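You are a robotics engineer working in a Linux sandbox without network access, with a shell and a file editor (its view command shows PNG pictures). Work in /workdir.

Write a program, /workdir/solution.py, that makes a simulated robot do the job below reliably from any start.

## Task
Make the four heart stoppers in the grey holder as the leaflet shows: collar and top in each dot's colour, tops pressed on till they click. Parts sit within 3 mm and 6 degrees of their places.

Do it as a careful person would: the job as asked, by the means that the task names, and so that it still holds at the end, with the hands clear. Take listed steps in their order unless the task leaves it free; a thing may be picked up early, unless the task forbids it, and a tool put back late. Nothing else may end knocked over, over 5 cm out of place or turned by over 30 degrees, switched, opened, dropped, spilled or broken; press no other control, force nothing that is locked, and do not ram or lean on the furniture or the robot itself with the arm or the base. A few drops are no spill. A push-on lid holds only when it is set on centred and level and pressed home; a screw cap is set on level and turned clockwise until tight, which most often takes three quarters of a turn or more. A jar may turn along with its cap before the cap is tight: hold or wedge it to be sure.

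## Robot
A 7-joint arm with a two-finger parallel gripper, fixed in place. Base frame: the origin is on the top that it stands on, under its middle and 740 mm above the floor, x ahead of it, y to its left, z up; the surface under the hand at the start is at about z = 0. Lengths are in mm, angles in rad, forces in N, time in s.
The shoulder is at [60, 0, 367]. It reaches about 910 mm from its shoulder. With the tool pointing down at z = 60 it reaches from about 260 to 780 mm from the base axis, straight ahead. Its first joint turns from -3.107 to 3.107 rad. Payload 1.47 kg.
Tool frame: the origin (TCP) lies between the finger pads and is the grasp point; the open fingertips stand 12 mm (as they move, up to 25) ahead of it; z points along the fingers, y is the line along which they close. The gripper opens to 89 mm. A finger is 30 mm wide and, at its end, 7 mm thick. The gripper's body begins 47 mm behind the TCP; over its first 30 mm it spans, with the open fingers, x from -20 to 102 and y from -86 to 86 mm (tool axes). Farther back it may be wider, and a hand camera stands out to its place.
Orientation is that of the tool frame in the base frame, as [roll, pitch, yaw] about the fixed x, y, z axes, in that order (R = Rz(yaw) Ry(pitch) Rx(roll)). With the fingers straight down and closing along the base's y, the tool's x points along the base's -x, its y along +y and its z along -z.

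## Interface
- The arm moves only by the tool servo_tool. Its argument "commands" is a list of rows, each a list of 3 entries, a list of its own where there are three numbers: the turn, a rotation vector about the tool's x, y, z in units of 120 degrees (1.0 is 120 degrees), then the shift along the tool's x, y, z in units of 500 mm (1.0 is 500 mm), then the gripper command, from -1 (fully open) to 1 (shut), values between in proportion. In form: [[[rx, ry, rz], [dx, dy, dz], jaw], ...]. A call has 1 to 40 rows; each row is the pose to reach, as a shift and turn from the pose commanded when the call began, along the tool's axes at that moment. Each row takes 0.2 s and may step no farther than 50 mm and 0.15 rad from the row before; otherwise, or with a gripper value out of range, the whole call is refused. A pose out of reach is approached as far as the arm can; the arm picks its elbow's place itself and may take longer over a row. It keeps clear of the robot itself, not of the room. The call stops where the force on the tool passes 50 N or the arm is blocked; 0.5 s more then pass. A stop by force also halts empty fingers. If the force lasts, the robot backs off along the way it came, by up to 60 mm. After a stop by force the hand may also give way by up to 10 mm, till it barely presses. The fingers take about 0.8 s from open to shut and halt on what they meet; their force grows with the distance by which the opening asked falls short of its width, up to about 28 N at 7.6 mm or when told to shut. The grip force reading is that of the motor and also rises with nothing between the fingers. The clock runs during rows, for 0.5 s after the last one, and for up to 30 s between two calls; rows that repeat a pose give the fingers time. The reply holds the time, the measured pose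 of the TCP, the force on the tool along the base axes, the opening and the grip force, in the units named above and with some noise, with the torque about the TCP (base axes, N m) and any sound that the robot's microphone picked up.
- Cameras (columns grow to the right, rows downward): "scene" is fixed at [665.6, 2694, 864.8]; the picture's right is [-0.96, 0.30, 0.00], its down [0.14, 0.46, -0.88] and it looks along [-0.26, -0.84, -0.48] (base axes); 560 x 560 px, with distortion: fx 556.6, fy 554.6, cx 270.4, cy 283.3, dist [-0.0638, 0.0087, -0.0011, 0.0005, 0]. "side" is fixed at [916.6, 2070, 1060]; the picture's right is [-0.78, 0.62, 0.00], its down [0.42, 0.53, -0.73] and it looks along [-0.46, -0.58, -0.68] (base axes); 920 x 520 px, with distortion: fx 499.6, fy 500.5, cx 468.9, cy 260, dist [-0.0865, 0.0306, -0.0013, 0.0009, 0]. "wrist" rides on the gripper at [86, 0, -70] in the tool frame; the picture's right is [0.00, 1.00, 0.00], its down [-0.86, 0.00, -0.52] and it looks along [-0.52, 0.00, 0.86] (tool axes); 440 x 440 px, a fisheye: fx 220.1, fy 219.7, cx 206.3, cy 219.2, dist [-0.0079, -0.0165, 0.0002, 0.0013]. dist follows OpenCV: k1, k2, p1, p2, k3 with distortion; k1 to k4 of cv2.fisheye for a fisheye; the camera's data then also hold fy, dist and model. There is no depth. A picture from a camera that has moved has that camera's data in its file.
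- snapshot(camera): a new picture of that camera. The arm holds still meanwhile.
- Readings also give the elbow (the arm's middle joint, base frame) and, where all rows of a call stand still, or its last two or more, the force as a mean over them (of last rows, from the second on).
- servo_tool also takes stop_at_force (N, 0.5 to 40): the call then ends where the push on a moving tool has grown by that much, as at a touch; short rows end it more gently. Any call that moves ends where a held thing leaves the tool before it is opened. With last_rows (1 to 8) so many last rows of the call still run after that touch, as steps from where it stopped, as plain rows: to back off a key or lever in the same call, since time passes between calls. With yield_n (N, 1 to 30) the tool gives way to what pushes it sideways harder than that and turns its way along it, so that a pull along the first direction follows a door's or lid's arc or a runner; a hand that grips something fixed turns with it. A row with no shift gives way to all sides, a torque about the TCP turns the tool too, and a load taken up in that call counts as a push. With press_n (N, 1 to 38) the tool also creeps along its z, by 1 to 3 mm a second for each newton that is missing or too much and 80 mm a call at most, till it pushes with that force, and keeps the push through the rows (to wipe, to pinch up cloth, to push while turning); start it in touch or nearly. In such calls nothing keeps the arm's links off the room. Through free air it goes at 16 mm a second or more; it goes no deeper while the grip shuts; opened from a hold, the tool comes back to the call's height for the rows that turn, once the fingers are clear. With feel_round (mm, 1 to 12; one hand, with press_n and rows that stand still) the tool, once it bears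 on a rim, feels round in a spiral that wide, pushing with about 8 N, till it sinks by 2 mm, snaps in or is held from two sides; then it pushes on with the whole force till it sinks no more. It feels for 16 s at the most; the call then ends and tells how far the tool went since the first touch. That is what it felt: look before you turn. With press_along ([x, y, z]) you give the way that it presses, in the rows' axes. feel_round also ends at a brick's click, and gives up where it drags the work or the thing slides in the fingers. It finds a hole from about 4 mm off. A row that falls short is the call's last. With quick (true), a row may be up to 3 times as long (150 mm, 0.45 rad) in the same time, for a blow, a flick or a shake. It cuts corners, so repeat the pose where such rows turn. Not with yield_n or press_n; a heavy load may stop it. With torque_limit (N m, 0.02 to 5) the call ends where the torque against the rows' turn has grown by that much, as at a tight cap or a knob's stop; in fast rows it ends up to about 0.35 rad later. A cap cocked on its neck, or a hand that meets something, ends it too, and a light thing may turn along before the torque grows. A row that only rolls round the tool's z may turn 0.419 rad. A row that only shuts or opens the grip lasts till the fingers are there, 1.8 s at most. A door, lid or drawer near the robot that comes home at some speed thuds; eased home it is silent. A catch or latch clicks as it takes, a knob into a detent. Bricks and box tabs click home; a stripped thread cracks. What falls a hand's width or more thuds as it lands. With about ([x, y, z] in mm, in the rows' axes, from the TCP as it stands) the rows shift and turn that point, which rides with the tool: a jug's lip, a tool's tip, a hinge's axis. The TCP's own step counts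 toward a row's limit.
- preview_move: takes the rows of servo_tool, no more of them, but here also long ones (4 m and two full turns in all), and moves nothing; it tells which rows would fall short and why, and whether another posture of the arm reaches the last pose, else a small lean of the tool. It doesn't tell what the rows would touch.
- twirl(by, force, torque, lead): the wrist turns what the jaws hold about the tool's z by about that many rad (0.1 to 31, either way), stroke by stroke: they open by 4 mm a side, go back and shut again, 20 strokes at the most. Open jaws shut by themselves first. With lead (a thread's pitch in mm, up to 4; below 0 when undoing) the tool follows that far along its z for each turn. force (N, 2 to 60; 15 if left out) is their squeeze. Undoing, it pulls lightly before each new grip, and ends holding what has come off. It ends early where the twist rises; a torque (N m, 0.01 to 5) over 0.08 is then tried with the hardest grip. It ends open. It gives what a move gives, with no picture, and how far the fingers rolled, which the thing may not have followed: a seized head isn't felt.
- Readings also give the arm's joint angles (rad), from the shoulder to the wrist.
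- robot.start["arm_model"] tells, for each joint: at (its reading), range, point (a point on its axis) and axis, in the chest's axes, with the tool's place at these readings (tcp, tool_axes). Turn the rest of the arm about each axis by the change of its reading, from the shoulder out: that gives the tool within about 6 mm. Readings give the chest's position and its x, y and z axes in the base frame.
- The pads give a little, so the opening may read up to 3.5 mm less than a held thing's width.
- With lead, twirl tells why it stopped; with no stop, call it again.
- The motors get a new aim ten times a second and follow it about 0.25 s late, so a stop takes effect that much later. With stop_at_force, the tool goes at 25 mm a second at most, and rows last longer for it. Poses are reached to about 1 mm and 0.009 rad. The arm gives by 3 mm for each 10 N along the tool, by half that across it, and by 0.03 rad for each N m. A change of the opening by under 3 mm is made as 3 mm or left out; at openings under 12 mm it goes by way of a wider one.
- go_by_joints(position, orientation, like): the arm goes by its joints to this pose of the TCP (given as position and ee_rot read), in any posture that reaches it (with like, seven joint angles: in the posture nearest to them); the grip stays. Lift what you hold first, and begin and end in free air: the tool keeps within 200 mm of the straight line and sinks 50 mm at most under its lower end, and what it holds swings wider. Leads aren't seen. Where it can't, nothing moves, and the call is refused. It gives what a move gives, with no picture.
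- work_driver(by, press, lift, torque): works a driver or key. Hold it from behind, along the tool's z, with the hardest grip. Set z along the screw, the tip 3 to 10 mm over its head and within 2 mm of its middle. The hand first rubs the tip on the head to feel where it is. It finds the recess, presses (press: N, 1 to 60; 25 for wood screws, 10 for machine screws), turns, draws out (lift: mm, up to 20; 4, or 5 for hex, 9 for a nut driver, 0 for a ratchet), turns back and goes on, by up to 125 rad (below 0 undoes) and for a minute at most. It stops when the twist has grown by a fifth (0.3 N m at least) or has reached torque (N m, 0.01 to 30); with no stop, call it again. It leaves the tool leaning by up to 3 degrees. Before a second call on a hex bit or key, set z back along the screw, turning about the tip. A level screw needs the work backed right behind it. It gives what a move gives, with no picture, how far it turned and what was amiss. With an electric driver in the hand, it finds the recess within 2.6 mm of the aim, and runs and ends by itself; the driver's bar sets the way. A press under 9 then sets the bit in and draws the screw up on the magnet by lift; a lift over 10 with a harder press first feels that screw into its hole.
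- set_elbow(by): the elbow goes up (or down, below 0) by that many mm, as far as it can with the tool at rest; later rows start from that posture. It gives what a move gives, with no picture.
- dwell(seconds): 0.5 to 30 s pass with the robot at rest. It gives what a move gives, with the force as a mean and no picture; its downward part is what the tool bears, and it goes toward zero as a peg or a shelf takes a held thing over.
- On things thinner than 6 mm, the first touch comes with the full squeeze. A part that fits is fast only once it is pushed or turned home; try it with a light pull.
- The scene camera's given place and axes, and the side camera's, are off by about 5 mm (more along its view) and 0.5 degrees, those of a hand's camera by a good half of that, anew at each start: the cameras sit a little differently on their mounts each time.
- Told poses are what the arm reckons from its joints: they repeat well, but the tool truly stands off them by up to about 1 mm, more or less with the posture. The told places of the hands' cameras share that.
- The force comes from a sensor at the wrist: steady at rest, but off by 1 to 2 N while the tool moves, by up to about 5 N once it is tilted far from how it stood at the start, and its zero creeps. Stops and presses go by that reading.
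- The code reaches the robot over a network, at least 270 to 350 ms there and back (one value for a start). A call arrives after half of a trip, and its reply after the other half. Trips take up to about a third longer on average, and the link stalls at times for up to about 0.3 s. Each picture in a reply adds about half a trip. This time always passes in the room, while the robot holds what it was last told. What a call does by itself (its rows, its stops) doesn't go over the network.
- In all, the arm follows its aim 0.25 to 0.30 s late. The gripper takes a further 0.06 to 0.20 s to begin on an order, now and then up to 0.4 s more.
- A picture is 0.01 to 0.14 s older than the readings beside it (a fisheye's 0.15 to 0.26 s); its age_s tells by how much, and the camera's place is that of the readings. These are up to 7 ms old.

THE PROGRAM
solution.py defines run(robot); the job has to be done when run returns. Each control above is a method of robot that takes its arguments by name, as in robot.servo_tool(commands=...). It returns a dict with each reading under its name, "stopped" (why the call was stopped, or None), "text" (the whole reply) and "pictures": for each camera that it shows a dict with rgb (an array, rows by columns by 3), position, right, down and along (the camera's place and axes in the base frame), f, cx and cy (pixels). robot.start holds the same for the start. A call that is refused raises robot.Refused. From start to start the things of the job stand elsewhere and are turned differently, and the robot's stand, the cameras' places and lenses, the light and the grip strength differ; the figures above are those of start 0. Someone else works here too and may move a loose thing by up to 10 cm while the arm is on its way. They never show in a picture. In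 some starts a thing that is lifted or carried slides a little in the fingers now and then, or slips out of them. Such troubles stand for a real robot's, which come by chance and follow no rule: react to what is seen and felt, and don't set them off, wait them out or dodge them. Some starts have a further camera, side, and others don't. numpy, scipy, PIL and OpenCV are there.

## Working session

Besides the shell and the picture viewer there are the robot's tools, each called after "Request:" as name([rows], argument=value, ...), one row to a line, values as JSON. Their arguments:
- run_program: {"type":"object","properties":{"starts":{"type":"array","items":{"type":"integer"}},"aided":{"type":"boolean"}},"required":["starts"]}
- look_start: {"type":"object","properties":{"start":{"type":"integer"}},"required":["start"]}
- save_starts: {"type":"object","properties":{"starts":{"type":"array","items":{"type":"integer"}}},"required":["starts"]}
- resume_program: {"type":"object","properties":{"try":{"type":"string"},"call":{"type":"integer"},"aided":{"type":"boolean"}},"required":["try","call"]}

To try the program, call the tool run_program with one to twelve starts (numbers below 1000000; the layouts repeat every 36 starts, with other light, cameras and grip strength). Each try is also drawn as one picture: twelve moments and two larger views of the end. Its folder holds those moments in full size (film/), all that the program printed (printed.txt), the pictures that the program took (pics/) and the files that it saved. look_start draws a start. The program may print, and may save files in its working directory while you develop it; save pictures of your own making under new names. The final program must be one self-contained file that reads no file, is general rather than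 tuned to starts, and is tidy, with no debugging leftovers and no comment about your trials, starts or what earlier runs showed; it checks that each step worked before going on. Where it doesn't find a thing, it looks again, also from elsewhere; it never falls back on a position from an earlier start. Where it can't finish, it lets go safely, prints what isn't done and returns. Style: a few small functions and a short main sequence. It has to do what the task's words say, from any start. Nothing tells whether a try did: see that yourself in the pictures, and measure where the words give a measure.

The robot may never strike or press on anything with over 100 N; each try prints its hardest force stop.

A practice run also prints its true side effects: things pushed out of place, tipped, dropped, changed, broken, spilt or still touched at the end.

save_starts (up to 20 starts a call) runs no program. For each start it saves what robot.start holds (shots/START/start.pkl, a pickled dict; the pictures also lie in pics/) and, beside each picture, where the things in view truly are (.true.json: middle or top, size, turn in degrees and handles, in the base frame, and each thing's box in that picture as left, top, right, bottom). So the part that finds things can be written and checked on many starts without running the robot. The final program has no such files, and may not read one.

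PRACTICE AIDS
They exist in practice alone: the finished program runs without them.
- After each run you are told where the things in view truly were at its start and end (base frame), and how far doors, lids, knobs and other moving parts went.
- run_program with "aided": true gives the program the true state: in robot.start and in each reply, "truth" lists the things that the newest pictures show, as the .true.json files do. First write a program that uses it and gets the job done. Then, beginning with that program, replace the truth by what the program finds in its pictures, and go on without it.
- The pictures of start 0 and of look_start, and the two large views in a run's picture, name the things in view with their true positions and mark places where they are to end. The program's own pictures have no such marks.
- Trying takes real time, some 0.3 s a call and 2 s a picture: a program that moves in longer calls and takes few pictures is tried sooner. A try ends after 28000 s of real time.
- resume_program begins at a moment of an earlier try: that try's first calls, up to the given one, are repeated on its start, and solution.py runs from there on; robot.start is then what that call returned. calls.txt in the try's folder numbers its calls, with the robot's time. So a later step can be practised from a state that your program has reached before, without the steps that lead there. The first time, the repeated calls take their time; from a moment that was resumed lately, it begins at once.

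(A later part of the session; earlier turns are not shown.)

```bash
cd /workdir; cat src/p4.py src/p5.py
```

```text
# ---------------------------------------------------------------- pictures

def ramp(value, low, high):
    return np.clip((value - low) / (high - low), 0, 1).astype(np.float32)


def blur(picture, sigma):
    return cv2.GaussianBlur(picture, (0, 0), sigma)


def slopes(picture):
    return [cv2.Sobel(picture, cv2.CV_32F, *order, scale=1 / 8) for order in ((1, 0), (0, 1))]


def sample(picture, pixels):
    """A picture's values at any number of pixels, 0 outside it."""
    padded = np.resize(pixels.astype(np.float32), (len(pixels) // 1000 + 1, 1000, 2))
    return cv2.remap(picture, padded, None, cv2.INTER_LINEAR).reshape((-1,) + picture.shape[2:])[:len(pixels)]


def looks(logs):
    """How much each pixel has each look, 0 to 1, by its colour against that of the table."""
    red, green, blue = blur(logs, 0.6).transpose(2, 0, 1)
    u, v, light = red - green, green - blue, logs.mean(2)
    plain = (abs(u - 0.07) < 0.13) & (abs(v - 0.2) < 0.2) & (light > 3.8)
    u, v, light = u - np.median(u[plain]), v - np.median(v[plain]), light - np.median(light[plain])

    def wedge(first, last):
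        first, last = np.radians([first, last])
        return np.minimum(v * np.cos(first) - u * np.sin(first), u * np.sin(last) - v * np.cos(last))

    maps = {"red": ramp(wedge(-42, 55), 0.06, 0.25), "yellow": ramp(wedge(66, 150), 0.05, 0.2),
            "teal": ramp(wedge(130, 230), 0.1, 0.4), "purple": ramp(wedge(-98, -32), 0.04, 0.22),
            "wood": ramp(wedge(35, 74), 0.02, 0.06) * ramp(u, 0.5, 0.35), "grey": ramp(v + 0.3 * u, 0.15, -0.15),
            "dark": ramp(light, -0.6, -1.6) * ramp(np.hypot(u, v), 0.6, 0.3)}
    maps["neck"], maps["any"] = maps["wood"], np.maximum.reduce([maps[colour] for colour in COLOURS])
    maps["table"] = ramp(abs(u - 0.3 * v), 0.07, 0.04) * ramp(light, -1.2, -0.9)
    return maps


def edges(logs):
    """The strength of the edge at each pixel, as a vector at twice its angle so that both of its senses agree."""
    across, down = slopes(blur(logs, 0.6))
    double = np.stack([(across ** 2 - down ** 2).mean(2), (2 * across * down).mean(2)], 2)
    strength = norm(double, axis=2, keepdims=True) ** 0.5 + 1e-6
    return double / strength / (strength + 0.05)


class View:
    """A picture of the hand camera, where it was taken from, and which of its pixels show the room."""

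    def __init__(self, picture, tool, gap, mount):
        self.told, self.tool, self.gap, self.mount = shift(picture["position"]), tool, gap, mount
        self.told[:3, :3] = Rotation.from_matrix(np.transpose([picture[k] for k in ("right", "down", "along")])).as_matrix()
        self.focal, self.centre = np.array([picture["f"], picture["fy"]]), np.array([picture["cx"], picture["cy"]])
        self.warp = np.poly1d([*picture["dist"][::-1], 1])
        logs = np.log(picture["rgb"].astype(np.float32) + 6)
        self.maps, self.edges = looks(logs), edges(logs)
        self.maps["busy"] = norm(self.edges, axis=2)
        self.open = self.beside_hand(logs.shape[:2])

    @property
    def pose(self):
        return self.told @ self.mount

    def project(self, points):
        """Pixels of points that are given in the camera's frame."""
        off = np.hypot(points[..., 0], points[..., 1]) + 1e-6
        angle = np.arctan2(off, points[..., 2])
        return points[..., :2] * (angle * self.warp(angle ** 2) / off)[..., None] * self.focal + self.centre

    def pixels(self, points):
        return self.project(moved(inv(self.pose), points))

    def scale(self, point):
        """About how many pixels a mm takes up at a point."""
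        return self.focal[0] / norm(point - where(self.pose))

    def beside_hand(self, size):
        mask = cv2.circle(np.zeros(size, np.uint8), self.centre.astype(int), int(1.08 * self.focal[0]), 1, -1)
        mask[int(self.pixels(where(self.tool @ shift(-32 * Z))[None])[0, 1]):] = 0
        for finger in np.split(finger_balls(self.gap), 2):
            pixels = self.pixels(moved(self.tool, finger[:, :3])).astype(np.int32)
            cv2.fillConvexPoly(mask, cv2.convexHull(pixels[finger[:, 3] == 0]), 0)
            for pixel in pixels[finger[:, 3] > 0]:
                cv2.circle(mask, pixel, int(self.focal[0] / 6), 0, -1)
        return cv2.erode(mask, np.ones((7, 7), np.uint8))

    def outline(self, solid, poses, creases=False):
        """The strokes of a solid that show at poses in the camera's frame: pose and stroke numbers, ends, senses."""
        eyes = inv(poses)[:, :, 3]
        first, second = eyes @ solid.sides[:, 0].T > 0, eyes @ solid.sides[:, 1].T > 0
        which, stroke = np.nonzero((first != second) | (first & solid.sharp & creases))
        ends = moved(poses, solid.strokes.reshape(-1, 3)).reshape(len(poses), -1, 2, 3)[which, stroke]
        return which, stroke, self.project(ends), first[which, stroke] * 1.0 - second[which, stroke]

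    def unhidden(self, things, target=None):
        """The pixels that are free of the hand and of the things, or of those that may stand before a target point."""
        mask = np.ones_like(self.open)
        for thing in things:
            local = inv(self.pose) @ thing.pose
            for solid in SHAPES[thing.kind]:
                if solid.look is None:
                    continue
                if target is not None:
                    spot, eye = moved(inv(thing.pose), np.array([target, where(self.pose)])) @ WAYS.T - solid.reach
                    if ((spot > 0) & (eye > 0)).any():
                        continue
                ends = self.outline(solid, local[None])[2]
                hub = self.project(moved(local, solid.points).mean(0))
                for stroke in ends[norm(ends - self.centre, axis=2).max(1) < 3 * self.focal[0]]:
                    cv2.fillConvexPoly(mask, np.vstack([stroke, hub]).round().astype(np.int32), 0)
        return (cv2.erode(mask, np.ones((3, 3), np.uint8)) * self.open).astype(np.float32)


# ---------------------------------------------------------------- fitting shapes to pictures

def exposed(solid, others, eye):
    """Which strokes of a solid the other solids of the same thing leave in sight of an eye."""
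    middles = solid.strokes.mean(1)
    rays = (eye - middles) / norm(eye - middles, axis=1, keepdims=True)
    free = np.ones(len(middles), bool)
    for other in others:
        height, rate = middles @ other.planes[:, :3].T + other.planes[:, 3], rays @ other.planes[:, :3].T + 1e-9
        enter, leave = np.where(rate < 0, -height / rate, -1).max(1), np.where(rate > 0, -height / rate, 1e9).min(1)
        free &= leave - np.maximum(enter, 0) < 1.5
    return free


class Witness:
    """What one view says of poses of a thing: how many pixels of its outline it bears out, and how many it shows."""

    def __init__(self, view, thing, things, reach):
        self.view, self.solids, self.scale = view, [solid for solid in SHAPES[thing.kind] if solid.look], view.scale(thing.middle)
        pixels = view.pixels(moved(thing.pose, np.vstack([solid.points for solid in self.solids])))
        pixels = pixels.clip(0, view.open.shape[::-1]), 8 + reach * self.scale
        self.corner, far = (pixels[0].min(0) - pixels[1]).clip(0).astype(int), (pixels[0].max(0) + pixels[1]).astype(int)
        window = np.s_[self.corner[1]:far[1], self.corner[0]:far[0]]
        self.mask = view.unhidden(things, None if thing.kind == "holder" else thing.middle)[window]
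        shades = {name: shade[window] for name, shade in view.maps.items()}
        shades["own"] = shades.get(thing.colour)
        if thing.kind == "top":
            marbled = np.maximum(shades["own"], shades["any"] * ramp(blur(shades["own"], 6 * self.scale), 0.02, 0.15))
            shades["own"] = cv2.morphologyEx(marbled, cv2.MORPH_CLOSE, np.ones((3, 3)))
        self.sharp = {look: np.dstack([*slopes(shades.get(look, 0 * self.mask)), view.edges[window] * EDGES.get(look, 0.4)]) * self.mask[..., None]
                      for look in {solid.look for solid in self.solids}}

    def focus(self, pose, slack):
        """Gets ready for poses near this one that are off by about the slack."""
        sigma, eye = max(0.6, slack * self.scale), where(inv(pose) @ self.view.pose)
        gains = np.repeat([2.5 * np.hypot(sigma, 1), max(1, sigma) ** 0.5], 2).astype(np.float32)
        self.fields = {look: blur(field, sigma) * gains for look, field in self.sharp.items()}
        self.free = [exposed(solid, [other for other in self.solids if other is not solid], eye) for solid in self.solids]

    def __call__(self, poses):
        borne, seen = np.zeros((2, len(poses)))
        for solid, free in zip(self.solids, self.free):
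            which, stroke, ends, sense = self.view.outline(solid, poses, solid.look in EDGES)
            middles, (x, y) = (ends[:, 0] + ends[:, 1]) / 2 - self.corner, (ends[:, 1] - ends[:, 0]).T * free[stroke]
            length, field = np.hypot(x, y) + 1e-6, sample(self.fields[solid.look], middles).T
            gain = sense * (y * field[0] - x * field[1]) + ((y * y - x * x) * field[2] - 2 * x * y * field[3]) / length
            borne += np.bincount(which, gain, len(poses))
            seen += np.bincount(which, length * sample(self.mask, middles), len(poses))
        return np.array([borne, seen])


EDGES = {"steel": 2, "neck": 2, "own": 0.8}
DICE = np.random.default_rng(0)


def evolve(merit, crowd, spread, rounds, size=70, kept=10):
    """Breeds a crowd of parameter vectors toward high merit; gives the best few, the very best first."""
    for step in range(rounds):
        best = crowd[np.argsort(-merit(crowd))[:kept]]
        a, b, c = best[DICE.integers(len(best), size=(3, size))]
        crowd = np.vstack([best, a + (b - c) * DICE.choice([0, 0.6], (size, 1)) + DICE.normal(size=a.shape) * spread * 0.7 ** step])
    return best


def varied(thing, changes, axes):
    """The thing's pose changed about its middle, along and about the axes: shifts x, y, z, leans x, y, and a turn z."""
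    pivot = shift(thing.middle - where(axes)) @ axes
    return pivot @ shift(changes[:, :3]) @ turn(Z, changes[:, 5]) @ turn(changes[:, 3:] * [1, 1, 0]) @ inv(pivot) @ thing.pose


def telling(views, thing, count):
    """The views that show the place of a thing best."""
    near = thing.middle + grid(*[(-1, 0, 1)] * 3) * (SHAPES[thing.kind][0].high[0] + 5)
    worth = np.array([sample(view.open, view.pixels(near)).mean() * view.scale(thing.middle) for view in views])
    return [views[index] for index in np.argsort(-worth)[:count] if worth[index] > 0]


def fit(guess, views, things, span, axes=np.eye(4)):
    """The thing where the views bear it out best, within about a span of changes from a guess, and how sure that is."""
    span, size = np.array(span, float), norm(SHAPES[guess.kind][0].high - SHAPES[guess.kind][0].low)
    witnesses = [Witness(view, guess, things, 2 * span[:3].max() + size / 4) for view in views]

    def support(changes):
        poses = varied(guess, changes, axes)
        return sum((witness(inv(witness.view.pose) @ poses) for witness in witnesses), np.zeros((2, len(poses))))

    crowd, slack = np.vstack([np.zeros(6), DICE.uniform(-span, span, (150, 6))]), min(span[:3].max() / 4, size / 16)
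    spread = np.minimum(span / 2, np.repeat([slack, np.degrees(4 * slack / size)], 3))
    for scale in (1, 0.4, 0.15):
        for witness in witnesses:
            witness.focus(varied(guess, crowd[:1], axes)[0], slack * scale)
        crowd = evolve(lambda changes: support(changes)[0], crowd, spread * scale, 2 + np.count_nonzero(span))
    borne, seen = support(crowd[:1])[:, 0]
    return replace(guess, pose=varied(guess, crowd[:1], axes)[0], sureness=borne / (seen + 50), shown=seen)


TABLE = grid(range(-300, 1000, 4), range(-800, 900, 4), [0]).reshape(325, 425, 3)


def overhead(views, things, look, height):
    """A map of the table with the mean of a look over the views, for points at a height that no known thing hides."""
    total, points = np.zeros((TABLE[..., 0].size, 2)), TABLE.reshape(-1, 3) + height * Z
    for view in views:
        mask, far = view.unhidden(things), norm(points - where(view.pose), axis=1)
        near = far < 800
        total[near] += sample(np.dstack([view.maps[look] * mask, mask]), view.pixels(points[near])) * (400 / far[near, None]) ** 2
    return (total[:, 0] / (total[:, 1] + 0.15)).reshape(TABLE.shape[:2]).astype(np.float32)


def blobs(picture, radius, allowed, count):
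    """The places of the strongest blobs of about a radius in a map of the table."""
    strength = blur(picture, radius / 6) - blur(picture, radius / 2.5)
    peaks = (strength == ndimage.maximum_filter(strength, int(radius / 2) + 1)) & (strength > 0.01) & allowed
    return TABLE[peaks][np.argsort(-strength[peaks])[:count]]


# ---------------------------------------------------------------- finding things

SURE = {"holder": 0.3, "leaflet": 0.21, "block": 0.5, "board": 0.4, "stopper": 0.47, "collar": 0.58, "top": 0.5}
BEYOND_DOUBT = SURE | {"stopper": 0.52, "collar": 0.63, "top": 0.75}


def votes(marks, allowed, count):
    """The poses on the table that gather most from marks: each a map, and the places on the thing where it counts."""
    best, angles = np.full(TABLE.shape[:2], -np.inf), np.zeros(TABLE.shape[:2])
    for angle in range(0, 360, 3):
        cells = [(picture, cell) for picture, places in marks for cell in (moved(turn(Z, angle), places) / 4).round().astype(int)]
        tally = sum(np.roll(picture, -cell[:2], (0, 1)) for picture, cell in cells)
        best, angles = np.maximum(best, tally), np.where(tally > best, angle, angles)
    peaks = (best == ndimage.maximum_filter(best, 25)) & allowed
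    return (shift(TABLE[peaks]) @ turn(Z, angles[peaks]))[np.argsort(-best[peaks])[:count]]


def surest(things):
    return sorted(things, key=lambda thing: -thing.sureness)


def ranked(sought, guesses, views, things, count=4):
    """Things fitted from guesses (a pose and a span) to so many views each, the surest first."""
    guesses = [(replace(sought, pose=pose), span) for pose, span in guesses]
    return surest(fit(guess, telling(views, guess, count), things, span) for guess, span in guesses)


def rim_marks(picture, kind):
    """Marks for a look that lies just inside the rim of a thing's top and not just outside."""
    size = SHAPES[kind][0].high
    rim = np.array([way for way in grid(*[np.linspace(-1, 1, 5)] * 2, [0]) if abs(way).max() == 1])
    return [(picture, rim * (size - 8)), (-picture, rim * (size + 12))]


def find_holder(sought, views, things, allowed):
    """The holder, by its grey top with a row of dark holes and one of coloured dots; the parts in it go along."""
    loose, found = [thing for thing in things if thing.slot is None], []
    grey, dark, coloured = (overhead(views, loose, look, 40) for look in ("grey", "dark", "any"))
    marks = [(np.clip(blur(picture, 1) - blur(picture, 4), 0, 0.3), places) for picture, places in ((dark, HOLES), (coloured, DOTS))]
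    for pose in votes(marks + rim_marks(grey / 8, "holder"), allowed, 2):
        for pose in pose @ FLIPS:
            riders = [replace(part, pose=pose @ seat(part.kind, part.slot)) for part in things if part not in loose]
            found += ranked(sought, [(pose, (6, 6, 0, 0, 0, 3))], views, loose + riders)
    return surest(found)


def find_leaflet(sought, views, things, allowed):
    """The leaflet that faces the robot, by the step from table to paper along its foot and the print behind that."""
    def facing(pose):
        return moved(inv(pose), SHOULDER[None])[0, 1] < -180 and (norm(TABLE[allowed] - where(pose), axis=1) < 60).any()

    grey, table, coloured = (overhead(views, things, look, 0) for look in ("grey", "table", "any"))
    paper = blur((grey - np.median(grey[table > 0.7])) * ramp(table, 0.4, 0.7), 1.5)
    printed, line = np.minimum(blur(coloured, 8), 0.05), np.arange(-200, 201, 25)
    marks = [(paper, grid(line, [12], [0])), (-paper, grid(line, [-12], [0])), (printed, grid(line, [90], [0]))]
    guesses = [(pose, (70, 70, 0, 0, 0, 5)) for pose in votes(marks, allowed, 10) if facing(pose)][:5]
    guesses = [(found.pose, (15, 15, 0, 0, 0, 2)) for found in ranked(sought, guesses, views, things, 8) if facing(found.pose)]
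    return ranked(sought, guesses[:2], views, things, 8)


def find_wood(sought, views, things, allowed):
    """The drilled block or the peg board."""
    wood = overhead(views, things, "wood", SHAPES[sought.kind][0].high[2])
    poses = votes(rim_marks(wood, sought.kind), allowed, 2)
    return ranked(sought, [(pose @ turn(Z, angle), (8, 8, 0, 0, 0, 6)) for pose in poses for angle in (0, 90)], views, things)


def patches(sought, views, things, allowed, look, height, radius, count):
    """Poses on the level of the sought thing, under the best round patches of a look at a height over that level."""
    picture = overhead(views, things, look, sought.pose[2, 3] + height)
    return shift(blobs(picture, radius, allowed, count)) @ sought.pose


def find_tops(sought, views, things, allowed):
    """Tops where there is a patch of their colour: lying or leaning, on edge, on the neck, on a peg or on the lobes."""
    tall, found = [thing for thing in things if thing.kind not in ("board", "collar")], []
    lying = shift(19 * Z) @ SPINS[::3] @ turn(X, 93) @ shift(-31 * Z)
    on_edge = shift(22 * Z) @ SPINS[::3] @ turn(Y, 68) @ shift(-31 * Z)
    rests = [(pose, (9, 9, 10, 20, 20, 22)) for pose in lying] + [(pose, (9, 9, 0, 0, 0, 22)) for pose in on_edge]
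    rests += [(spin @ pose, (10, 10, 0, 0, 0, 45)) for pose in (np.eye(4), shift(16 * Z), shift(49 * Z) @ DOWN) for spin in SPINS[:12:6]]
    for place in patches(sought, views, tall, allowed, sought.colour, 24, 24, 12):
        found = surest(found + ranked(sought, [(place @ pose, span) for pose, span in rests], views, things))
        if found[0].sureness > BEYOND_DOUBT["top"]:
            break
    return found


def find_collars(sought, views, things, allowed):
    """Collars that lie flat where there is a patch of their colour, or else lean or stand on edge there."""
    places = patches(sought, views, things, allowed, sought.colour, 8, 15, 3)
    found = ranked(sought, [(place, (8, 8, 0, 0, 0, 0)) for place in places], views, things)
    if found and found[0].sureness > SURE["collar"]:
        return found
    tipped = [(place @ shift(rise * Z) @ spin @ turn(X, tilt) @ shift(-6 * Z), (8, 8, 3, 15, 15, 25))
              for place in places for rise, tilt in ((12, 25), (15, 90)) for spin in SPINS[::4]]
    return surest(found + ranked(sought, tipped, views, things))


def stripes(stopper, views):
    """How much darker the views show the three rings of a stopper than the steel between them."""
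    heights, contrasts = np.arange(9.5, 31, 3.5)[:, None], [0]
    for view in views:
        side = turn(Z, bearing(where(inv(stopper.pose) @ view.pose)))
        pixels = view.pixels(moved(stopper.pose @ side, heights * Z + (5 + heights / 7.5) * X))
        dark = sample(view.maps["dark"], pixels) * sample(view.open, pixels).min()
        contrasts.append(np.mean(dark[1::2] - np.maximum(dark[:-1:2], dark[2::2])))
    return np.mean(np.sort(contrasts)[-2:])


def find_stoppers(sought, views, things, allowed):
    """Stoppers that stand or lie where there are edges and black rings that no known thing accounts for."""
    if not sought.pose[2, 3]:
        allowed = allowed & (blur(overhead(views, things, "table", 0), 8) > 0.3)
    guesses = [(place, (12, 12, 0, 0, 0, 0)) for place in patches(sought, views, things, allowed, "busy", 36, 20, 24)]
    for place in patches(sought, views, things, allowed, "busy", 12, 12, 8):
        guesses += [(pose, (6, 6, 0, 0, 0, 22)) for pose in place @ SPINS[::3] @ shift(9.5 * Z) @ turn(X, 77) @ shift(-20 * Z)]
    found = ranked(sought, guesses, views, things, 5)
    for stopper in found:
        stopper.sureness += stripes(stopper, telling(views, stopper, 5)) / 2
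    return surest(found)


def dot_pixel(view, holder, place):
    """Where a view shows the middle of the coloured dot near a place on the holder; NaN unless it shows it whole."""
    disc = grid(*[np.arange(-14, 14.1, 0.5)] * 2, [0])
    disc = disc[norm(disc, axis=1) < 14]
    for _ in range(4):
        pixels = view.pixels(moved(holder.pose, place + disc))
        weights = sample(view.maps["any"], pixels) + 1e-6
        place = place + weights @ disc / weights.sum()
    whole = sample(view.open, pixels).min() > 0 and 0.15 < weights.mean() < 0.55 and norm(pixels - view.centre, axis=1).max() < 200
    return view.pixels(moved(holder.pose, place[None]))[0] if whole else np.full(2, np.nan)


def calibrate(views, holder):
    """Corrects the camera's mount, and the holder's pose with it, from views of the dots from all sides."""
    def corrected(changes):
        return shift(changes[:3]) @ turn(changes[3:6]), holder.pose @ shift([*changes[6:8], 0]) @ turn(Z, changes[8])

    def misses(changes):
        mount, pose = corrected(changes)
        shown = [view.project(moved(inv(view.pose @ mount) @ pose, DOTS)) for view in views]
        return np.hstack([np.nan_to_num(shown - seen).ravel(), changes[:6] * np.repeat([0.04, 0.4], 3)])

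    views = [view for view in views if norm(where(view.pose) - holder.middle) < 470]
    seen = np.array([[dot_pixel(view, holder, dot) for dot in DOTS] for view in views])
    result = least_squares(misses, np.zeros(9), loss="soft_l1", f_scale=0.2)
    mount, holder.pose = corrected(result.x)
    views[0].mount[:] = views[0].mount @ mount


def dot_colours(views, holder):
    """The colour of the dot at each hole."""
    amounts = {colour: sum(sample(view.maps[colour] * view.open, view.pixels(moved(holder.pose, DOTS))) for view in views) for colour in COLOURS}
    return max(itertools.permutations(COLOURS), key=lambda order: sum(amounts[colour][slot] for slot, colour in enumerate(order)))
```

```bash
cd /workdir; cat dev.py; cat t56.py; ls runs | tail -20; ls -la solution.py
```

```text
# ================================================================ DEV ONLY
import pickle, time, traceback, resource
np.set_printoptions(precision=1, suppress=True, linewidth=200)
_L = open("log.txt", "w"); _S = {"n": 0, "truth": [], "meta": [], "clock": 0, "last": {}}
_KIND = {'steel stopper': 'stopper', 'stopper holder': 'holder', 'drilled block': 'block', 'peg board': 'board'}
def _say(*a): print(f"[{_S['clock']:.0f}s p{_S['n']}]", *a, file=_L, flush=True)
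def _centre(t): return where(t.pose @ shift({"stopper": 36, "collar": 6, "top": 24.5, "holder": 20, "block": 19, "board": 14}.get(t.kind, 0) * Z))
def _name(t): return {"top": f"{t.colour} heart top", "collar": f"{t.colour} collar"}.get(t.kind) or {v: k for k, v in _KIND.items()}.get(t.kind)
def _err(t):
    c = [o for o in _S["truth"] if o["name"] == _name(t)]
    s = f"{t} {_centre(t)} lean {lean(t.pose):.0f} sure {t.sureness:.2f}/{t.shown:.0f}"
    if not c: return s
    o = min(c, key=lambda o: norm(np.array(o["centre"]) - _centre(t)))
    return s + f" ERR {_centre(t) - o['centre']} tilt {o['tilt']} dyaw {(bearing(t.pose[:3, 0]) - o['yaw'] + 90) % 180 - 90:.0f}"
class _Proxy:
    def __init__(s, r): s.r = r; s.start = r.start; s.Refused = r.Refused
    def __getattr__(s, name):
        def call(**k):
            t0 = time.time()
            try: rep = getattr(s.r, name)(**k)
            except s.Refused as e: _say("REFUSED", name, e, k if name != "servo_tool" else ""); raise
            _S["wait"] = _S.get("wait", 0) + time.time() - t0
            if name == "snapshot":
                _S["n"] += 1; _S["truth"] = rep.get("truth") or []
                for o in _S["truth"]:
                    if "steel" not in o["name"] and "poured" not in o["name"]:
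                        p = _S["last"].get(o["name"])
                        if p and norm(np.subtract(p, o["centre"])) > 2.5 and not (_S.get("held") and _name(_S["held"]) == o["name"]): _say("   TRUTH moved", o["name"], p, "->", o["centre"], o["tilt"]); _S.update({"leaflet": "MOVED"} if "leaflet" in o["name"] else {})
                        _S["last"][o["name"]] = o["centre"]
            else:
                _S["clock"] = rep["clock"]; _S["calls"] = _S.get("calls", 0) + 1
                _S.setdefault("path", []).append((_S["calls"] + _S["n"], name, rep["clock"], rep["position"], rep["joint angles"], rep["force"], rep["finger_gap"]))
                heard = [l for l in rep["text"].split("\n") if "heard" in l or "out of reach" in l]
                if rep["stopped"] or heard: _say("   ", name, "call", _S["calls"] + _S["n"], rep["position"], "F", rep["force"], "gap", rep["finger_gap"], (rep["stopped"] or "")[:70 if "as was asked" not in (rep["stopped"] or "") else 20], heard)
            return rep
        return call
def _wrap(owner, name, after=None, before=None):
    g = globals(); f = g[name] if owner is None else getattr(owner, name)
    def w(*a, **k):
        if before: before(*a, **k)
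        r = f(*a, **k)
        if after: after(r, *a, **k)
        return r
    g.__setitem__(name, w) if owner is None else setattr(owner, name, w)
def _keep(r, scene):
    a = scene.arm
    _S["meta"].append(dict(n=_S["n"], tool=a.pose, gap=a.gap, mount=a.mount.copy(), joints=a.joints, truth=_S["truth"], load=-1 if a.load else None,
                           things=[(t.kind, t.colour, t.pose, t.slot) for t in scene.things + [a.load] * bool(a.load)]))
_wrap(Scene, "look", _keep)
_wrap(Scene, "survey", lambda r, s: _say("survey done: spots", len(s.spots), "clutter", [t.middle[:2].astype(int).tolist() for t in s.loose("clutter")], "mount", where(s.arm.mount), s.colours), lambda s: _say("SURVEY", s.due))
_wrap(Scene, "sits", lambda r, s, p, k: _say("  sits", p, p.slot, r, _S["fit"]))
def _fitted(r, g, *a): _S["fit"] = _err(r) + f" by {r.middle - g.middle}" if g.slot is not None else None
_wrap(None, "fit", _fitted)
_wrap(Scene, "search", lambda r, s, kind, colour=None, **k: _say("  find", kind, colour, [f"{_centre(t)} l{lean(t.pose):.0f} {t.sureness:.2f}" for t in r]))
_wrap(Scene, "refit", lambda r, s, t, *a: _say("  refit", _err(r), "by", r.middle - t.middle) if not (a[1:] == (3,) and r.sureness > 0.7 * SURE[t.kind] and (t.kind != "holder" or not s.arm.load)) and r.shown > 0 else None)
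_wrap(None, "study", lambda r, s, t: _say("  study", _err(t)))
def _pick(s, p, g): _S["held"] = p; _S["last"].pop(_name(p), 0); _say("PICK", p, p.middle, f"cost {g.cost:.1f} width {g.width}/{g.opening} tilt {lean(p.pose @ g.hold @ DOWN):.0f}", g.joints)
_wrap(None, "pick", lambda r, s, p, g: _say("  gap", s.arm.gap), _pick)
def _pre(s): _S["hold"] = inv(s.arm.grip.hold) @ shift(MIDDLE[s.arm.load.kind] * Z)
def _post(r, s):
    h = inv(s.arm.grip.hold) @ shift(MIDDLE[s.arm.load.kind] * Z); e = _err(s.arm.load)
    _say("  load", e, "by", where(h) - where(_S["hold"]))
_wrap(None, "see_slide", _post, _pre)
_wrap(None, "set_down", None, lambda s, g: _say("SET DOWN", where(g), f"lean {lean(g):.0f} tool tilt {lean(g @ s.arm.grip.hold @ DOWN):.0f}"))
_wrap(None, "put_in", None, lambda s, g, k: _say("PUT IN", k, where(g), f"tool tilt {lean(g @ s.arm.grip.hold @ DOWN):.0f}"))
_wrap(None, "thread", lambda r, s, g: _say("  threaded", f"{height_over(s.arm, g):.1f}", (where(s.arm.load.pose) - where(g))[:2]))
_wrap(None, "press", None, lambda s, t: _say("PRESS", t))
_init = Setback.__init__
Setback.__init__ = lambda s, m: (_say("SETBACK", m), _init(s, m))[1]
_run = run
def run(robot):
    t0 = time.time()
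    try: _run(_Proxy(robot))
    except Exception: traceback.print_exc(); traceback.print_exc(file=_L)
    print(f"real {time.time() - t0:.0f} wait {_S.get('wait', 0):.0f} cpu {time.process_time():.0f} pics {_S['n']} clock {_S['clock']} MB {resource.getrusage(0).ru_maxrss // 1024} leaflet {_S.get('leaflet', 'still')}")
    _L.flush(); pickle.dump(_S["meta"], open("meta.pkl", "wb")); pickle.dump(_S["path"], open("path.pkl", "wb"))
import glob,re,pickle,numpy as np
for run in sorted(glob.glob('runs/02[0-9]_*')):
    try: L=open(run+'/log.txt').read().split('\n'); P=pickle.load(open(run+'/path.pkl','rb'))
    except Exception: continue
    for i,l in enumerate(L):
        if 'left the fingers' in l:
            t=float(re.match(r'\[(\d+)s',l).group(1)); k=min(range(len(P)),key=lambda k:abs(P[k][2]-t))
            g=k-1
            while g>0 and not(P[g][6]<P[g-1][6]-4): g-=1
            print(run[5:],l.split('SETBACK the ')[1][:-17].ljust(14),P[k][1][:5],'since grip %.1f s'%(P[k][2]-P[g][2]),'calls',k-g,'from',P[g][3],'at',P[k][3],'gap',P[k][6])
024_start8
025_start110
025_start111
025_start112
025_start113
025_start117
025_start7
026_start108
026_start118
026_start119
026_start122
026_start125
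026_start126
027_start125
028_start127
028_start128
028_start130
028_start131
028_start132
028_start133
-rw-r--r-- 1 agent agent 76760 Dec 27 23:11 solution.py
```

```bash
cd /workdir; cp -r src src_028; for w in 120 125 130 140; do echo $w $(cat src/p[1-8].py | awk -v w=$w 'length>w' | wc -l); done; grep -n '.\{121,\}' src/p[1-8].py | awk '{print length($0) ": " $0}' | cut -c1-220; which black ruff pyflakes flake8 pylint; python -V
```

```text
120 48
125 29
130 13
140 3
137: src/p1.py:100:    return np.vstack([moved(shift([x, y, level]) @ turn(Z, np.arange(0, 360, 18)), radius * X[None])[:, 0] for level in z])
147: src/p1.py:110:    "top": [Solid("own", *LOBES, box((-9.5, 9.5), (-9, 9), [14])), Solid("neck", rod(11, (0, 14))), Solid("dark", rod(4, (0, 0.1)))],
138: src/p1.py:111:    "holder": [Solid("plain", box((-126, 126), (-37, 37), (0, 40))), Solid("grey", box((-126, 126), (-37, 37), (39.9, 40))),
143: src/p1.py:126:MIDDLE = {"stopper": 41, "collar": 6, "top": 24.5, "holder": 20, "block": 19, "board": 8, "leaflet": 0, "clutter": 0, "stand": 0}
136: src/p1.py:170:        close = np.flatnonzero(np.maximum(corners.min(0) - flat[:3], flat[:3] - corners.max(0)).max(0) < flat[3] + enough)
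136: src/p2.py:44:        for angle, twist, point, axis in zip((joints - self.zero).T[..., None, None], self.twists, self.points, self.axes):
145: src/p2.py:67:            change = pull + (slopes @ np.linalg.solve(slopes.swapaxes(1, 2) @ slopes + 1e-3 * np.eye(6), wanted[..., None]))[..., 0]
134: src/p2.py:68:            joints = np.clip(joints + change / np.maximum(1, 2 * abs(change).max(1, keepdims=True)), self.low, self.high)
137: src/p2.py:75:        centres = [wrist + side * axes[:, 5] for side in (-30, 30)] + [wrist - back * axes[:, 4] for back in (60, 120, 190)]
141: src/p3.py:20:        lines = [(shift(19 * Z), 18, 0), *[(shift([x, 0, 25]), 18, 4) for x in (-13, 13)], (shift(22 * Z) @ turn(Z, 90), 48, 3)]
137: src/p3.py:28:        lines += [(shift(24.5 * Z), 49, 0), *[(shift([3 * side, 0, 23.5]) @ turn(Y, 31 * side), 54, 4) for side in (-1, 1)]]
164: src/p3.py:117:            found.append((style, Grip(cost[index] + costs[style] + extra, spins[best] @ holds[style], width, width + play, joints[index], part.pose)))
137: src/p4.py:56:        self.told[:3, :3] = Rotation.from_matrix(np.transpose([picture[k] for k in ("right", "down", "along")])).as_matrix()
144: src/p4.py:136:        self.view, self.solids, self.scale = view, [solid for solid in SHAPES[thing.kind] if solid.look], view.scale(thing.middle)
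135: src/p4.py:139:        self.corner, far = (pixels[0].min(0) - pixels[1]).clip(0).astype(int), (pixels[0].max(0) + pixels[1]).astype(int)
161: src/p4.py:147:        self.sharp = {look: np.dstack([*slopes(shades.get(look, 0 * self.mask)), view.edges[window] * EDGES.get(look, 0.4)]) * self.mask[..., None]
136: src/p4.py:155:        self.free = [exposed(solid, [other for other in self.solids if other is not solid], eye) for solid in self.solids]
146: src/p4.py:178:        crowd = np.vstack([best, a + (b - c) * DICE.choice([0, 0.6], (size, 1)) + DICE.normal(size=a.shape) * spread * 0.7 ** step])
140: src/p4.py:185:    return pivot @ shift(changes[:, :3]) @ turn(Z, changes[:, 5]) @ turn(changes[:, 3:] * [1, 1, 0]) @ inv(pivot) @ thing.pose
144: src/p4.py:223:        total[near] += sample(np.dstack([view.maps[look] * mask, mask]), view.pixels(points[near])) * (400 / far[near, None]) ** 2
143: src/p5.py:13:        cells = [(picture, cell) for picture, places in marks for cell in (moved(turn(Z, angle), places) / 4).round().astype(int)]
146: src/p5.py:41:    marks = [(np.clip(blur(picture, 1) - blur(picture, 4), 0, 0.3), places) for picture, places in ((dark, HOLES), (coloured, DOTS))]
140: src/p5.py:59:    guesses = [(found.pose, (15, 15, 0, 0, 0, 2)) for found in ranked(sought, guesses, views, things, 8) if facing(found.pose)]
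139: src/p5.py:67:    return ranked(sought, [(pose @ turn(Z, angle), (8, 8, 0, 0, 0, 6)) for pose in poses for angle in (0, 90)], views, things)
150: src/p5.py:82:    rests += [(spin @ pose, (10, 10, 0, 0, 0, 45)) for pose in (np.eye(4), shift(16 * Z), shift(49 * Z) @ DOWN) for spin in SPINS[:12:6]]
141: src/p5.py:118:        guesses += [(pose, (6, 6, 0, 0, 0, 22)) for pose in place @ SPINS[::3] @ shift(9.5 * Z) @ turn(X, 77) @ shift(-20 * Z)]
145: src/p5.py:133:    whole = sample(view.open, pixels).min() > 0 and 0.15 < weights.mean() < 0.55 and norm(pixels - view.centre, axis=1).max() < 200
159: src/p5.py:156:    amounts = {colour: sum(sample(view.maps[colour] * view.open, view.pixels(moved(holder.pose, DOTS))) for view in views) for colour in COLOURS}
144: src/p5.py:157:    return max(itertools.permutations(COLOURS), key=lambda order: sum(amounts[colour][slot] for slot, colour in enumerate(order)))
148: src/p6.py:36:        rows = [[rotation, offset, 1 - self.opening / 44.5] for rotation, offset in zip(turns.tolist(), (where(steps) / 500).tolist())]
141: src/p6.py:80:        vias = np.clip(ends + steps * DICE.random((60, 1)), np.minimum(ends, self.model.low), np.maximum(ends, self.model.high))
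138: src/p6.py:91:            for index in sorted(np.flatnonzero(halfway > 17 * (len(ways) > 1)), key=lambda index: effort(ways[index]))[:200]:
139: src/p6.py:102:            reply = self.robot.go_by_joints(position=where(pose).tolist(), orientation=angles.tolist(), like=joints.tolist())
144: src/p6.py:111:        legs = [np.linspace(a, b, int(abs(b - a)[:6].max() / 0.9) + 2)[1:] for a, b in itertools.pairwise(corners) if any(a != b)]
133: src/p7.py:8:                     for way, tilt, height, spin in grid(range(0, 360, 45), (0, 20, 40), (140, 200), range(0, 360, 60))])
144: src/p7.py:18:    return [thing for count, thing in enumerate(things) if all(norm(thing.middle - other.middle) > 30 for other in things[:count])]
136: src/p7.py:79:        return [thing for thing in found if kind not in SEAT_HEIGHT or clearance(thing.balls, self.loose("leaflet")) > -10]
134: src/p7.py:93:        supports = [thing for thing in self.things if thing.kind in ("holder", "block", "board") and kind in SEAT_HEIGHT]
143: src/p7.py:119:            self.tour([pose for pose in poses if not self.holder or way != side or norm(where(pose) - self.holder.middle) < 600])
135: src/p7.py:149:        found = fit(part, telling(self.views, part, 4), self.others(part), (1.5, 1.5, 2, 0, 0, 4 * (part.kind == "top")))
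135: src/p7.py:159:            leaflet.pose = fit(leaflet, telling(self.views, leaflet, 8), self.others(leaflet), (15, 15, 0, 0, 0, 2)).pose
146: src/p7.py:175:        self.things += [Thing("clutter", None, shift(place)) for place in blobs(coloured, 30, apart & (blur(coloured, 2) > 0.3), 8)]
140: src/p7.py:179:        """A few places on the bare table, near the holder and the part, with room round them and far from what was missed."""
143: src/p7.py:183:        costs, chosen = norm(self.spots - self.holder.middle, axis=1) + norm(self.spots - part.middle, axis=1) / 3 - 8 * room, []
144: src/p7.py:210:            shown = norm(view.pixels(thing.middle[None]) - view.centre) < 0.8 * view.focal[0] and norm(thing.middle - point) < 220
148: src/p8.py:6:PECKS = [radius * turn(Z, angle)[:3, 0] for radius, step in ((0, 360), (1.7, 60), (0, 360), (3.3, 30)) for angle in range(0, 360, step)]
136: src/p8.py:19:    return poses, np.minimum(rate(scene.arm, poses @ holds[handy], widths[handy] + 18, scene.others(part), way_back)[0], 8)
134: src/p8.py:28:    goals += [(shift(spot) @ spin, detour + 4 * (part.kind == "stopper"), None) for spot in spots for spin in SPINS[::2]]
Python 3.13.15which: no black in (/usr/local/sbin:/usr/local/bin:/usr/sbin:/usr/bin:/sbin:/bin)
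which: no ruff in (/usr/local/sbin:/usr/local/bin:/usr/sbin:/usr/bin:/sbin:/bin)
which: no pyflakes in (/usr/local/sbin:/usr/local/bin:/usr/sbin:/usr/bin:/sbin:/bin)
which: no flake8 in (/usr/local/sbin:/usr/local/bin:/usr/sbin:/usr/bin:/sbin:/bin)
which: no pylint in (/usr/local/sbin:/usr/local/bin:/usr/sbin:/usr/bin:/sbin:/bin)
```

Request:
run_program(starts=[134,135,136,138,140,141], aided=true)

```text
start 134: the program ran to its end; ended at 1018 s after 420 calls; force stops 0; side effects: none; picture: runs/029_start134/film.png
truly, at the start (base frame, mm): stopper holder middle [344.0, -163.0, 20.0], turned 95.0 degrees; steel stopper middle [436.0, -256.0, 36.0], turned -162.0 degrees; red collar middle [615.0, -230.0, 6.0], turned 79.0 degrees; steel stopper middle [531.0, -85.0, 36.0], turned 65.0 degrees; yellow collar middle [521.0, -221.0, 6.0], turned 118.0 degrees; steel stopper middle [657.0, -389.0, 36.0], turned 25.0 degrees; teal collar middle [498.0, -148.0, 6.0], turned -62.0 degrees; steel stopper middle [589.0, -170.0, 36.0], turned -10.0 degrees; purple collar middle [263.0, -306.0, 6.0], turned 84.0 degrees; red heart top middle [186.0, -266.0, 10.0], turned 34.0 degrees; yellow heart top middle [249.0, -347.0, 10.0], turned 64.0 degrees; teal heart top middle [122.0, -265.0, 10.0], turned 146.0 degrees; purple heart top middle [157.0, -169.0, 26.0], turned -6.0 degrees; peg board middle [211.0, -171.0, 14.0], turned 177.0 degrees; drilled block middle [565.0, -343.0, 19.0], turned 180.0 degrees
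truly, at the end (base frame, mm): stopper holder middle [344.0, -163.0, 20.0], turned 95.0 degrees; steel stopper middle [329.0, -70.0, 42.0], turned -164.0 degrees; red collar middle [346.0, -255.0, 60.0], turned 69.0 degrees; steel stopper middle [340.0, -194.0, 42.0], turned 41.0 degrees; yellow collar middle [340.0, -194.0, 60.0], turned 139.0 degrees; steel stopper middle [334.0, -132.0, 42.0], turned 150.0 degrees; teal collar middle [334.0, -132.0, 60.0], turned -70.0 degrees; steel stopper middle [346.0, -255.0, 42.0], turned -63.0 degrees; purple collar middle [329.0, -70.0, 60.0], turned 104.0 degrees; red heart top middle [346.0, -255.0, 91.0], turned 95.0 degrees; yellow heart top middle [340.0, -193.0, 91.0], turned -84.0 degrees; teal heart top middle [334.0, -132.0, 91.0], turned -85.0 degrees; purple heart top middle [329.0, -70.0, 91.0], turned 95.0 degrees; peg board middle [211.0, -171.0, 14.0], turned 177.0 degrees; drilled block middle [565.0, -343.0, 19.0], turned 180.0 degrees; stopper leaflet middle [354.0, -521.0, 133.0], turned -177.0 degrees
All four heart stoppers are made.
real 785 wait 361 cpu 200 pics 119 clock 1018.1 MB 379 leaflet still

start 135: the program ran to its end; ended at 1303 s after 518 calls; force stops 0; side effects: none; picture: runs/029_start135/film.png
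truly, at the start (base frame, mm): stopper holder middle [416.0, 83.0, 20.0], turned -50.0 degrees; steel stopper middle [346.0, 250.0, 36.0], turned 7.0 degrees; red collar middle [446.0, 319.0, 6.0], turned 42.0 degrees; steel stopper middle [396.0, 447.0, 36.0], turned -135.0 degrees; yellow collar middle [485.0, 180.0, 6.0], turned 67.0 degrees; steel stopper middle [520.0, 339.0, 36.0], turned -113.0 degrees; teal collar middle [570.0, 372.0, 6.0], turned 56.0 degrees; steel stopper middle [523.0, 110.0, 36.0], turned 99.0 degrees; purple collar middle [661.0, 282.0, 6.0], turned -157.0 degrees; red heart top middle [326.0, -130.0, 10.0], turned 35.0 degrees; yellow heart top middle [285.0, 200.0, 10.0], turned -81.0 degrees; teal heart top middle [180.0, -185.0, 10.0], turned 74.0 degrees; purple heart top middle [301.0, -183.0, 10.0], turned -74.0 degrees; drilled block middle [607.0, 192.0, 19.0], turned -135.0 degrees; stopper leaflet middle [599.0, -83.0, 133.0], turned -136.0 degrees
truly, at the end (base frame, mm): stopper holder middle [416.0, 83.0, 20.0], turned -50.0 degrees; steel stopper middle [481.0, 16.0, 42.0], turned -15.0 degrees; red collar middle [361.0, 158.0, 60.0], turned 6.0 degrees; steel stopper middle [440.0, 64.0, 42.0], turned 147.0 degrees; yellow collar middle [401.0, 110.0, 60.0], turned 62.0 degrees; steel stopper middle [401.0, 110.0, 42.0], turned -118.0 degrees; teal collar middle [440.0, 63.0, 60.0], turned 21.0 degrees; steel stopper middle [361.0, 158.0, 42.0], turned 107.0 degrees; purple collar middle [481.0, 16.0, 60.0], turned 153.0 degrees; red heart top middle [361.0, 158.0, 91.0], turned -50.0 degrees; yellow heart top middle [401.0, 110.0, 91.0], turned -49.0 degrees; teal heart top middle [440.0, 64.0, 91.0], turned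 130.0 degrees; purple heart top middle [481.0, 16.0, 91.0], turned 131.0 degrees; stopper leaflet middle [599.0, -83.0, 133.0], turned -136.0 degrees; drilled block middle [607.0, 192.0, 19.0], turned -135.0 degrees; peg board middle [235.0, -73.0, 14.0], turned -135.0 degrees
Setback: the purple top left the fingers
All four heart stoppers are made.
real 995 wait 455 cpu 280 pics 154 clock 1302.8 MB 532 leaflet still

start 136: the program ran to its end; ended at 2284 s after 1021 calls; force stops 0; side effects: none; picture: runs/029_start136/film.png
truly, at the start (base frame, mm): stopper holder middle [196.0, 400.0, 20.0], turned -2.0 degrees; steel stopper middle [342.0, 322.0, 36.0], turned 40.0 degrees; red collar middle [427.0, 287.0, 6.0], turned 120.0 degrees; steel stopper middle [181.0, 593.0, 36.0], turned 174.0 degrees; yellow collar middle [182.0, 525.0, 6.0], turned -107.0 degrees; steel stopper middle [87.0, 513.0, 36.0], turned -42.0 degrees; teal collar middle [398.0, 691.0, 6.0], turned 168.0 degrees; steel stopper middle [417.0, 401.0, 36.0], turned -3.0 degrees; purple collar middle [251.0, 214.0, 6.0], turned -166.0 degrees; red heart top middle [280.0, -16.0, 18.0], turned 60.0 degrees; yellow heart top middle [313.0, 107.0, 26.0], turned 146.0 degrees; teal heart top middle [431.0, 3.0, 10.0], turned 77.0 degrees; purple heart top middle [448.0, 274.0, 18.0], turned 118.0 degrees; peg board middle [291.0, 75.0, 14.0], turned -122.0 degrees; stopper leaflet middle [584.0, 335.0, 133.0], turned -90.0 degrees
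truly, at the end (base frame, mm): stopper holder middle [196.0, 400.0, 20.0], turned -2.0 degrees; steel stopper middle [103.0, 408.0, 42.0], turned -39.0 degrees; red collar middle [103.0, 408.0, 60.0], turned 134.0 degrees; steel stopper middle [290.0, 403.0, 42.0], turned 172.0 degrees; yellow collar middle [166.0, 406.0, 60.0], turned -109.0 degrees; steel stopper middle [166.0, 406.0, 42.0], turned -73.0 degrees; teal collar middle [228.0, 405.0, 60.0], turned 47.0 degrees; steel stopper middle [228.0, 405.0, 42.0], turned 10.0 degrees; purple collar middle [290.0, 402.0, 60.0], turned 140.0 degrees; red heart top middle [103.0, 408.0, 91.0], turned -1.0 degrees; yellow heart top middle [313.0, 107.0, 26.0], turned 146.0 degrees; teal heart top middle [166.0, 406.0, 91.0], turned -1.0 degrees; purple heart top middle [290.0, 403.0, 91.0], turned -2.0 degrees
Setback: the stopper left the fingers
Setback: none of the parts needed next can be found and gripped
Setback: none of the parts needed next can be found and gripped
Setback: none of the parts needed next can be found and gripped
Setback: none of the parts needed next can be found and gripped
Setback: none of the parts needed next can be found and gripped
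Setback: none of the parts needed next can be found and gripped
Setback: none of the parts needed next can be found and gripped
Setback: none of the parts needed next can be found and gripped
Setback: none of the parts needed next can be found and gripped
Setback: none of the parts needed next can be found and gripped
Setback: none of the parts needed next can be found and gripped
Setback: none of the parts needed next can be found and gripped
Setback: none of the parts needed next can be found and gripped
Setback: none of the parts needed next can be found and gripped
Setback: none of the parts needed next can be found and gripped
Setback: none of the parts needed next can be found and gripped
Setback: none of the parts needed next can be found and gripped
Setback: none of the parts needed next can be found and gripped
Setback: none of the parts needed next can be found and gripped
Setback: none of the parts needed next can be found and gripped
Not done: top at hole 3
real 1519 wait 748 cpu 506 pics 386 clock 2284.2 MB 508 leaflet still

start 138: the program ran to its end; ended at 1745 s after 683 calls; force stops 0; side effects: none; picture: runs/029_start138/film.png
truly, at the start (base frame, mm): stopper holder middle [91.0, 267.0, 20.0], turned -1.0 degrees; steel stopper middle [330.0, 195.0, 36.0], turned 137.0 degrees; red collar middle [275.0, 172.0, 6.0], turned 167.0 degrees; steel stopper middle [371.0, 556.0, 36.0], turned 113.0 degrees; yellow collar middle [11.0, 445.0, 6.0], turned 166.0 degrees; steel stopper middle [160.0, 431.0, 36.0], turned 133.0 degrees; teal collar middle [130.0, 493.0, 6.0], turned 58.0 degrees; steel stopper middle [8.0, 378.0, 36.0], turned 153.0 degrees; purple collar middle [320.0, 557.0, 6.0], turned -169.0 degrees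; red heart top middle [270.0, -87.0, 10.0], turned -102.0 degrees; yellow heart top middle [137.0, 361.0, 10.0], turned 2.0 degrees; teal heart top middle [340.0, -97.0, 10.0], turned 145.0 degrees; purple heart top middle [321.0, 313.0, 10.0], turned -39.0 degrees; stopper leaflet middle [475.0, 313.0, 133.0], turned -90.0 degrees; drilled block middle [293.0, 465.0, 19.0], turned -90.0 degrees; peg board middle [218.0, 15.0, 14.0], turned -90.0 degrees
truly, at the end (base frame, mm): stopper holder middle [91.0, 267.0, 20.0], turned -1.0 degrees; steel stopper middle [185.0, 272.0, 42.0], turned 138.0 degrees; red collar middle [-1.0, 276.0, 60.0], turned -179.0 degrees; steel stopper middle [-1.0, 276.0, 42.0], turned 22.0 degrees; yellow collar middle [59.0, 273.0, 60.0], turned 148.0 degrees; steel stopper middle [121.0, 272.0, 42.0], turned 134.0 degrees; teal collar middle [122.0, 271.0, 60.0], turned -47.0 degrees; steel stopper middle [60.0, 273.0, 42.0], turned 168.0 degrees; purple collar middle [185.0, 272.0, 60.0], turned 176.0 degrees; red heart top middle [-1.0, 276.0, 91.0], turned -1.0 degrees; yellow heart top middle [60.0, 273.0, 91.0], turned 179.0 degrees; teal heart top middle [121.0, 272.0, 91.0], turned -1.0 degrees; purple heart top middle [185.0, 272.0, 91.0], turned 179.0 degrees; drilled block middle [293.0, 465.0, 19.0], turned -90.0 degrees; stopper leaflet middle [475.0, 313.0, 133.0], turned -90.0 degrees
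Setback: the yellow top left the fingers
Setback: the red top left the fingers
Setback: the teal collar could not be gripped
All four heart stoppers are made.
real 1267 wait 596 cpu 425 pics 203 clock 1744.8 MB 503 leaflet still

start 140: the program ran to its end; ended at 1283 s after 508 calls; force stops 0; side effects: none; picture: runs/029_start140/film.png
truly, at the start (base frame, mm): stopper holder middle [462.0, -302.0, 20.0], turned -178.0 degrees; steel stopper middle [669.0, -253.0, 36.0], turned -147.0 degrees; red collar middle [714.0, -134.0, 6.0], turned 14.0 degrees; steel stopper middle [720.0, -278.0, 36.0], turned 15.0 degrees; yellow collar middle [526.0, -391.0, 6.0], turned 132.0 degrees; steel stopper middle [454.0, -155.0, 36.0], turned -52.0 degrees; teal collar middle [351.0, -402.0, 6.0], turned 87.0 degrees; steel stopper middle [745.0, -397.0, 36.0], turned -84.0 degrees; purple collar middle [397.0, -204.0, 6.0], turned 88.0 degrees; red heart top middle [100.0, -313.0, 20.0], turned -74.0 degrees; yellow heart top middle [392.0, -422.0, 10.0], turned 166.0 degrees; teal heart top middle [221.0, -431.0, 10.0], turned 74.0 degrees; purple heart top middle [561.0, -411.0, 14.0], turned -163.0 degrees; peg board middle [168.0, -249.0, 14.0], turned -173.0 degrees; stopper leaflet middle [458.0, -577.0, 133.0], turned 180.0 degrees
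truly, at the end (base frame, mm): stopper holder middle [462.0, -302.0, 20.0], turned -178.0 degrees; steel stopper middle [554.0, -304.0, 42.0], turned -128.0 degrees; red collar middle [554.0, -305.0, 60.0], turned -13.0 degrees; steel stopper middle [492.0, -307.0, 42.0], turned 34.0 degrees; yellow collar middle [493.0, -307.0, 60.0], turned 150.0 degrees; steel stopper middle [368.0, -312.0, 42.0], turned -80.0 degrees; teal collar middle [430.0, -310.0, 60.0], turned 104.0 degrees; steel stopper middle [430.0, -309.0, 42.0], turned -6.0 degrees; purple collar middle [368.0, -313.0, 60.0], turned 84.0 degrees; red heart top middle [554.0, -304.0, 91.0], turned 3.0 degrees; yellow heart top middle [492.0, -307.0, 91.0], turned -177.0 degrees; teal heart top middle [430.0, -309.0, 91.0], turned -177.0 degrees; purple heart top middle [368.0, -312.0, 91.0], turned -177.0 degrees; peg board middle [168.0, -249.0, 14.0], turned -173.0 degrees; stopper leaflet middle [458.0, -577.0, 133.0], turned 180.0 degrees
Setback: the purple collar could not be gripped
All four heart stoppers are made.
real 938 wait 442 cpu 255 pics 157 clock 1283.0 MB 428 leaflet still

start 141: the program ran to its end; ended at 930 s after 403 calls; force stops 0; side effects: none; picture: runs/029_start141/film.png
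truly, at the start (base frame, mm): stopper holder middle [373.0, -8.0, 20.0], turned -134.0 degrees; steel stopper middle [212.0, -56.0, 36.0], turned 37.0 degrees; red collar middle [659.0, 169.0, 6.0], turned -2.0 degrees; steel stopper middle [243.0, 21.0, 36.0], turned -142.0 degrees; yellow collar middle [317.0, 141.0, 6.0], turned 62.0 degrees; steel stopper middle [266.0, 240.0, 36.0], turned -114.0 degrees; teal collar middle [727.0, 117.0, 6.0], turned -84.0 degrees; steel stopper middle [404.0, -151.0, 36.0], turned -38.0 degrees; purple collar middle [487.0, 131.0, 6.0], turned 9.0 degrees; red heart top middle [132.0, -316.0, 10.0], turned 56.0 degrees; yellow heart top middle [208.0, -245.0, 18.0], turned -65.0 degrees; teal heart top middle [332.0, -221.0, 10.0], turned 156.0 degrees; purple heart top middle [252.0, -279.0, 10.0], turned 117.0 degrees; stopper leaflet middle [553.0, -199.0, 133.0], turned -135.0 degrees; peg board middle [174.0, -157.0, 14.0], turned -136.0 degrees
truly, at the end (base frame, mm): stopper holder middle [373.0, -8.0, 20.0], turned -134.0 degrees; steel stopper middle [399.0, 10.0, 42.0], turned 51.0 degrees; red collar middle [442.0, 54.0, 60.0], turned 44.0 degrees; steel stopper middle [442.0, 54.0, 42.0], turned -155.0 degrees; yellow collar middle [399.0, 10.0, 60.0], turned 33.0 degrees; steel stopper middle [356.0, -35.0, 42.0], turned -156.0 degrees; teal collar middle [356.0, -35.0, 60.0], turned 171.0 degrees; steel stopper middle [313.0, -79.0, 42.0], turned -66.0 degrees; purple collar middle [314.0, -80.0, 60.0], turned 26.0 degrees; red heart top middle [442.0, 54.0, 91.0], turned 45.0 degrees; yellow heart top middle [399.0, 10.0, 91.0], turned 46.0 degrees; teal heart top middle [356.0, -35.0, 91.0], turned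 -134.0 degrees; purple heart top middle [313.0, -79.0, 91.0], turned -134.0 degrees; stopper leaflet middle [553.0, -199.0, 133.0], turned -135.0 degrees; drilled block middle [571.0, 86.0, 19.0], turned -135.0 degrees; peg board middle [174.0, -157.0, 14.0], turned -136.0 degrees
All four heart stoppers are made.
real 698 wait 346 cpu 154 pics 114 clock 930.1 MB 444 leaflet still
```

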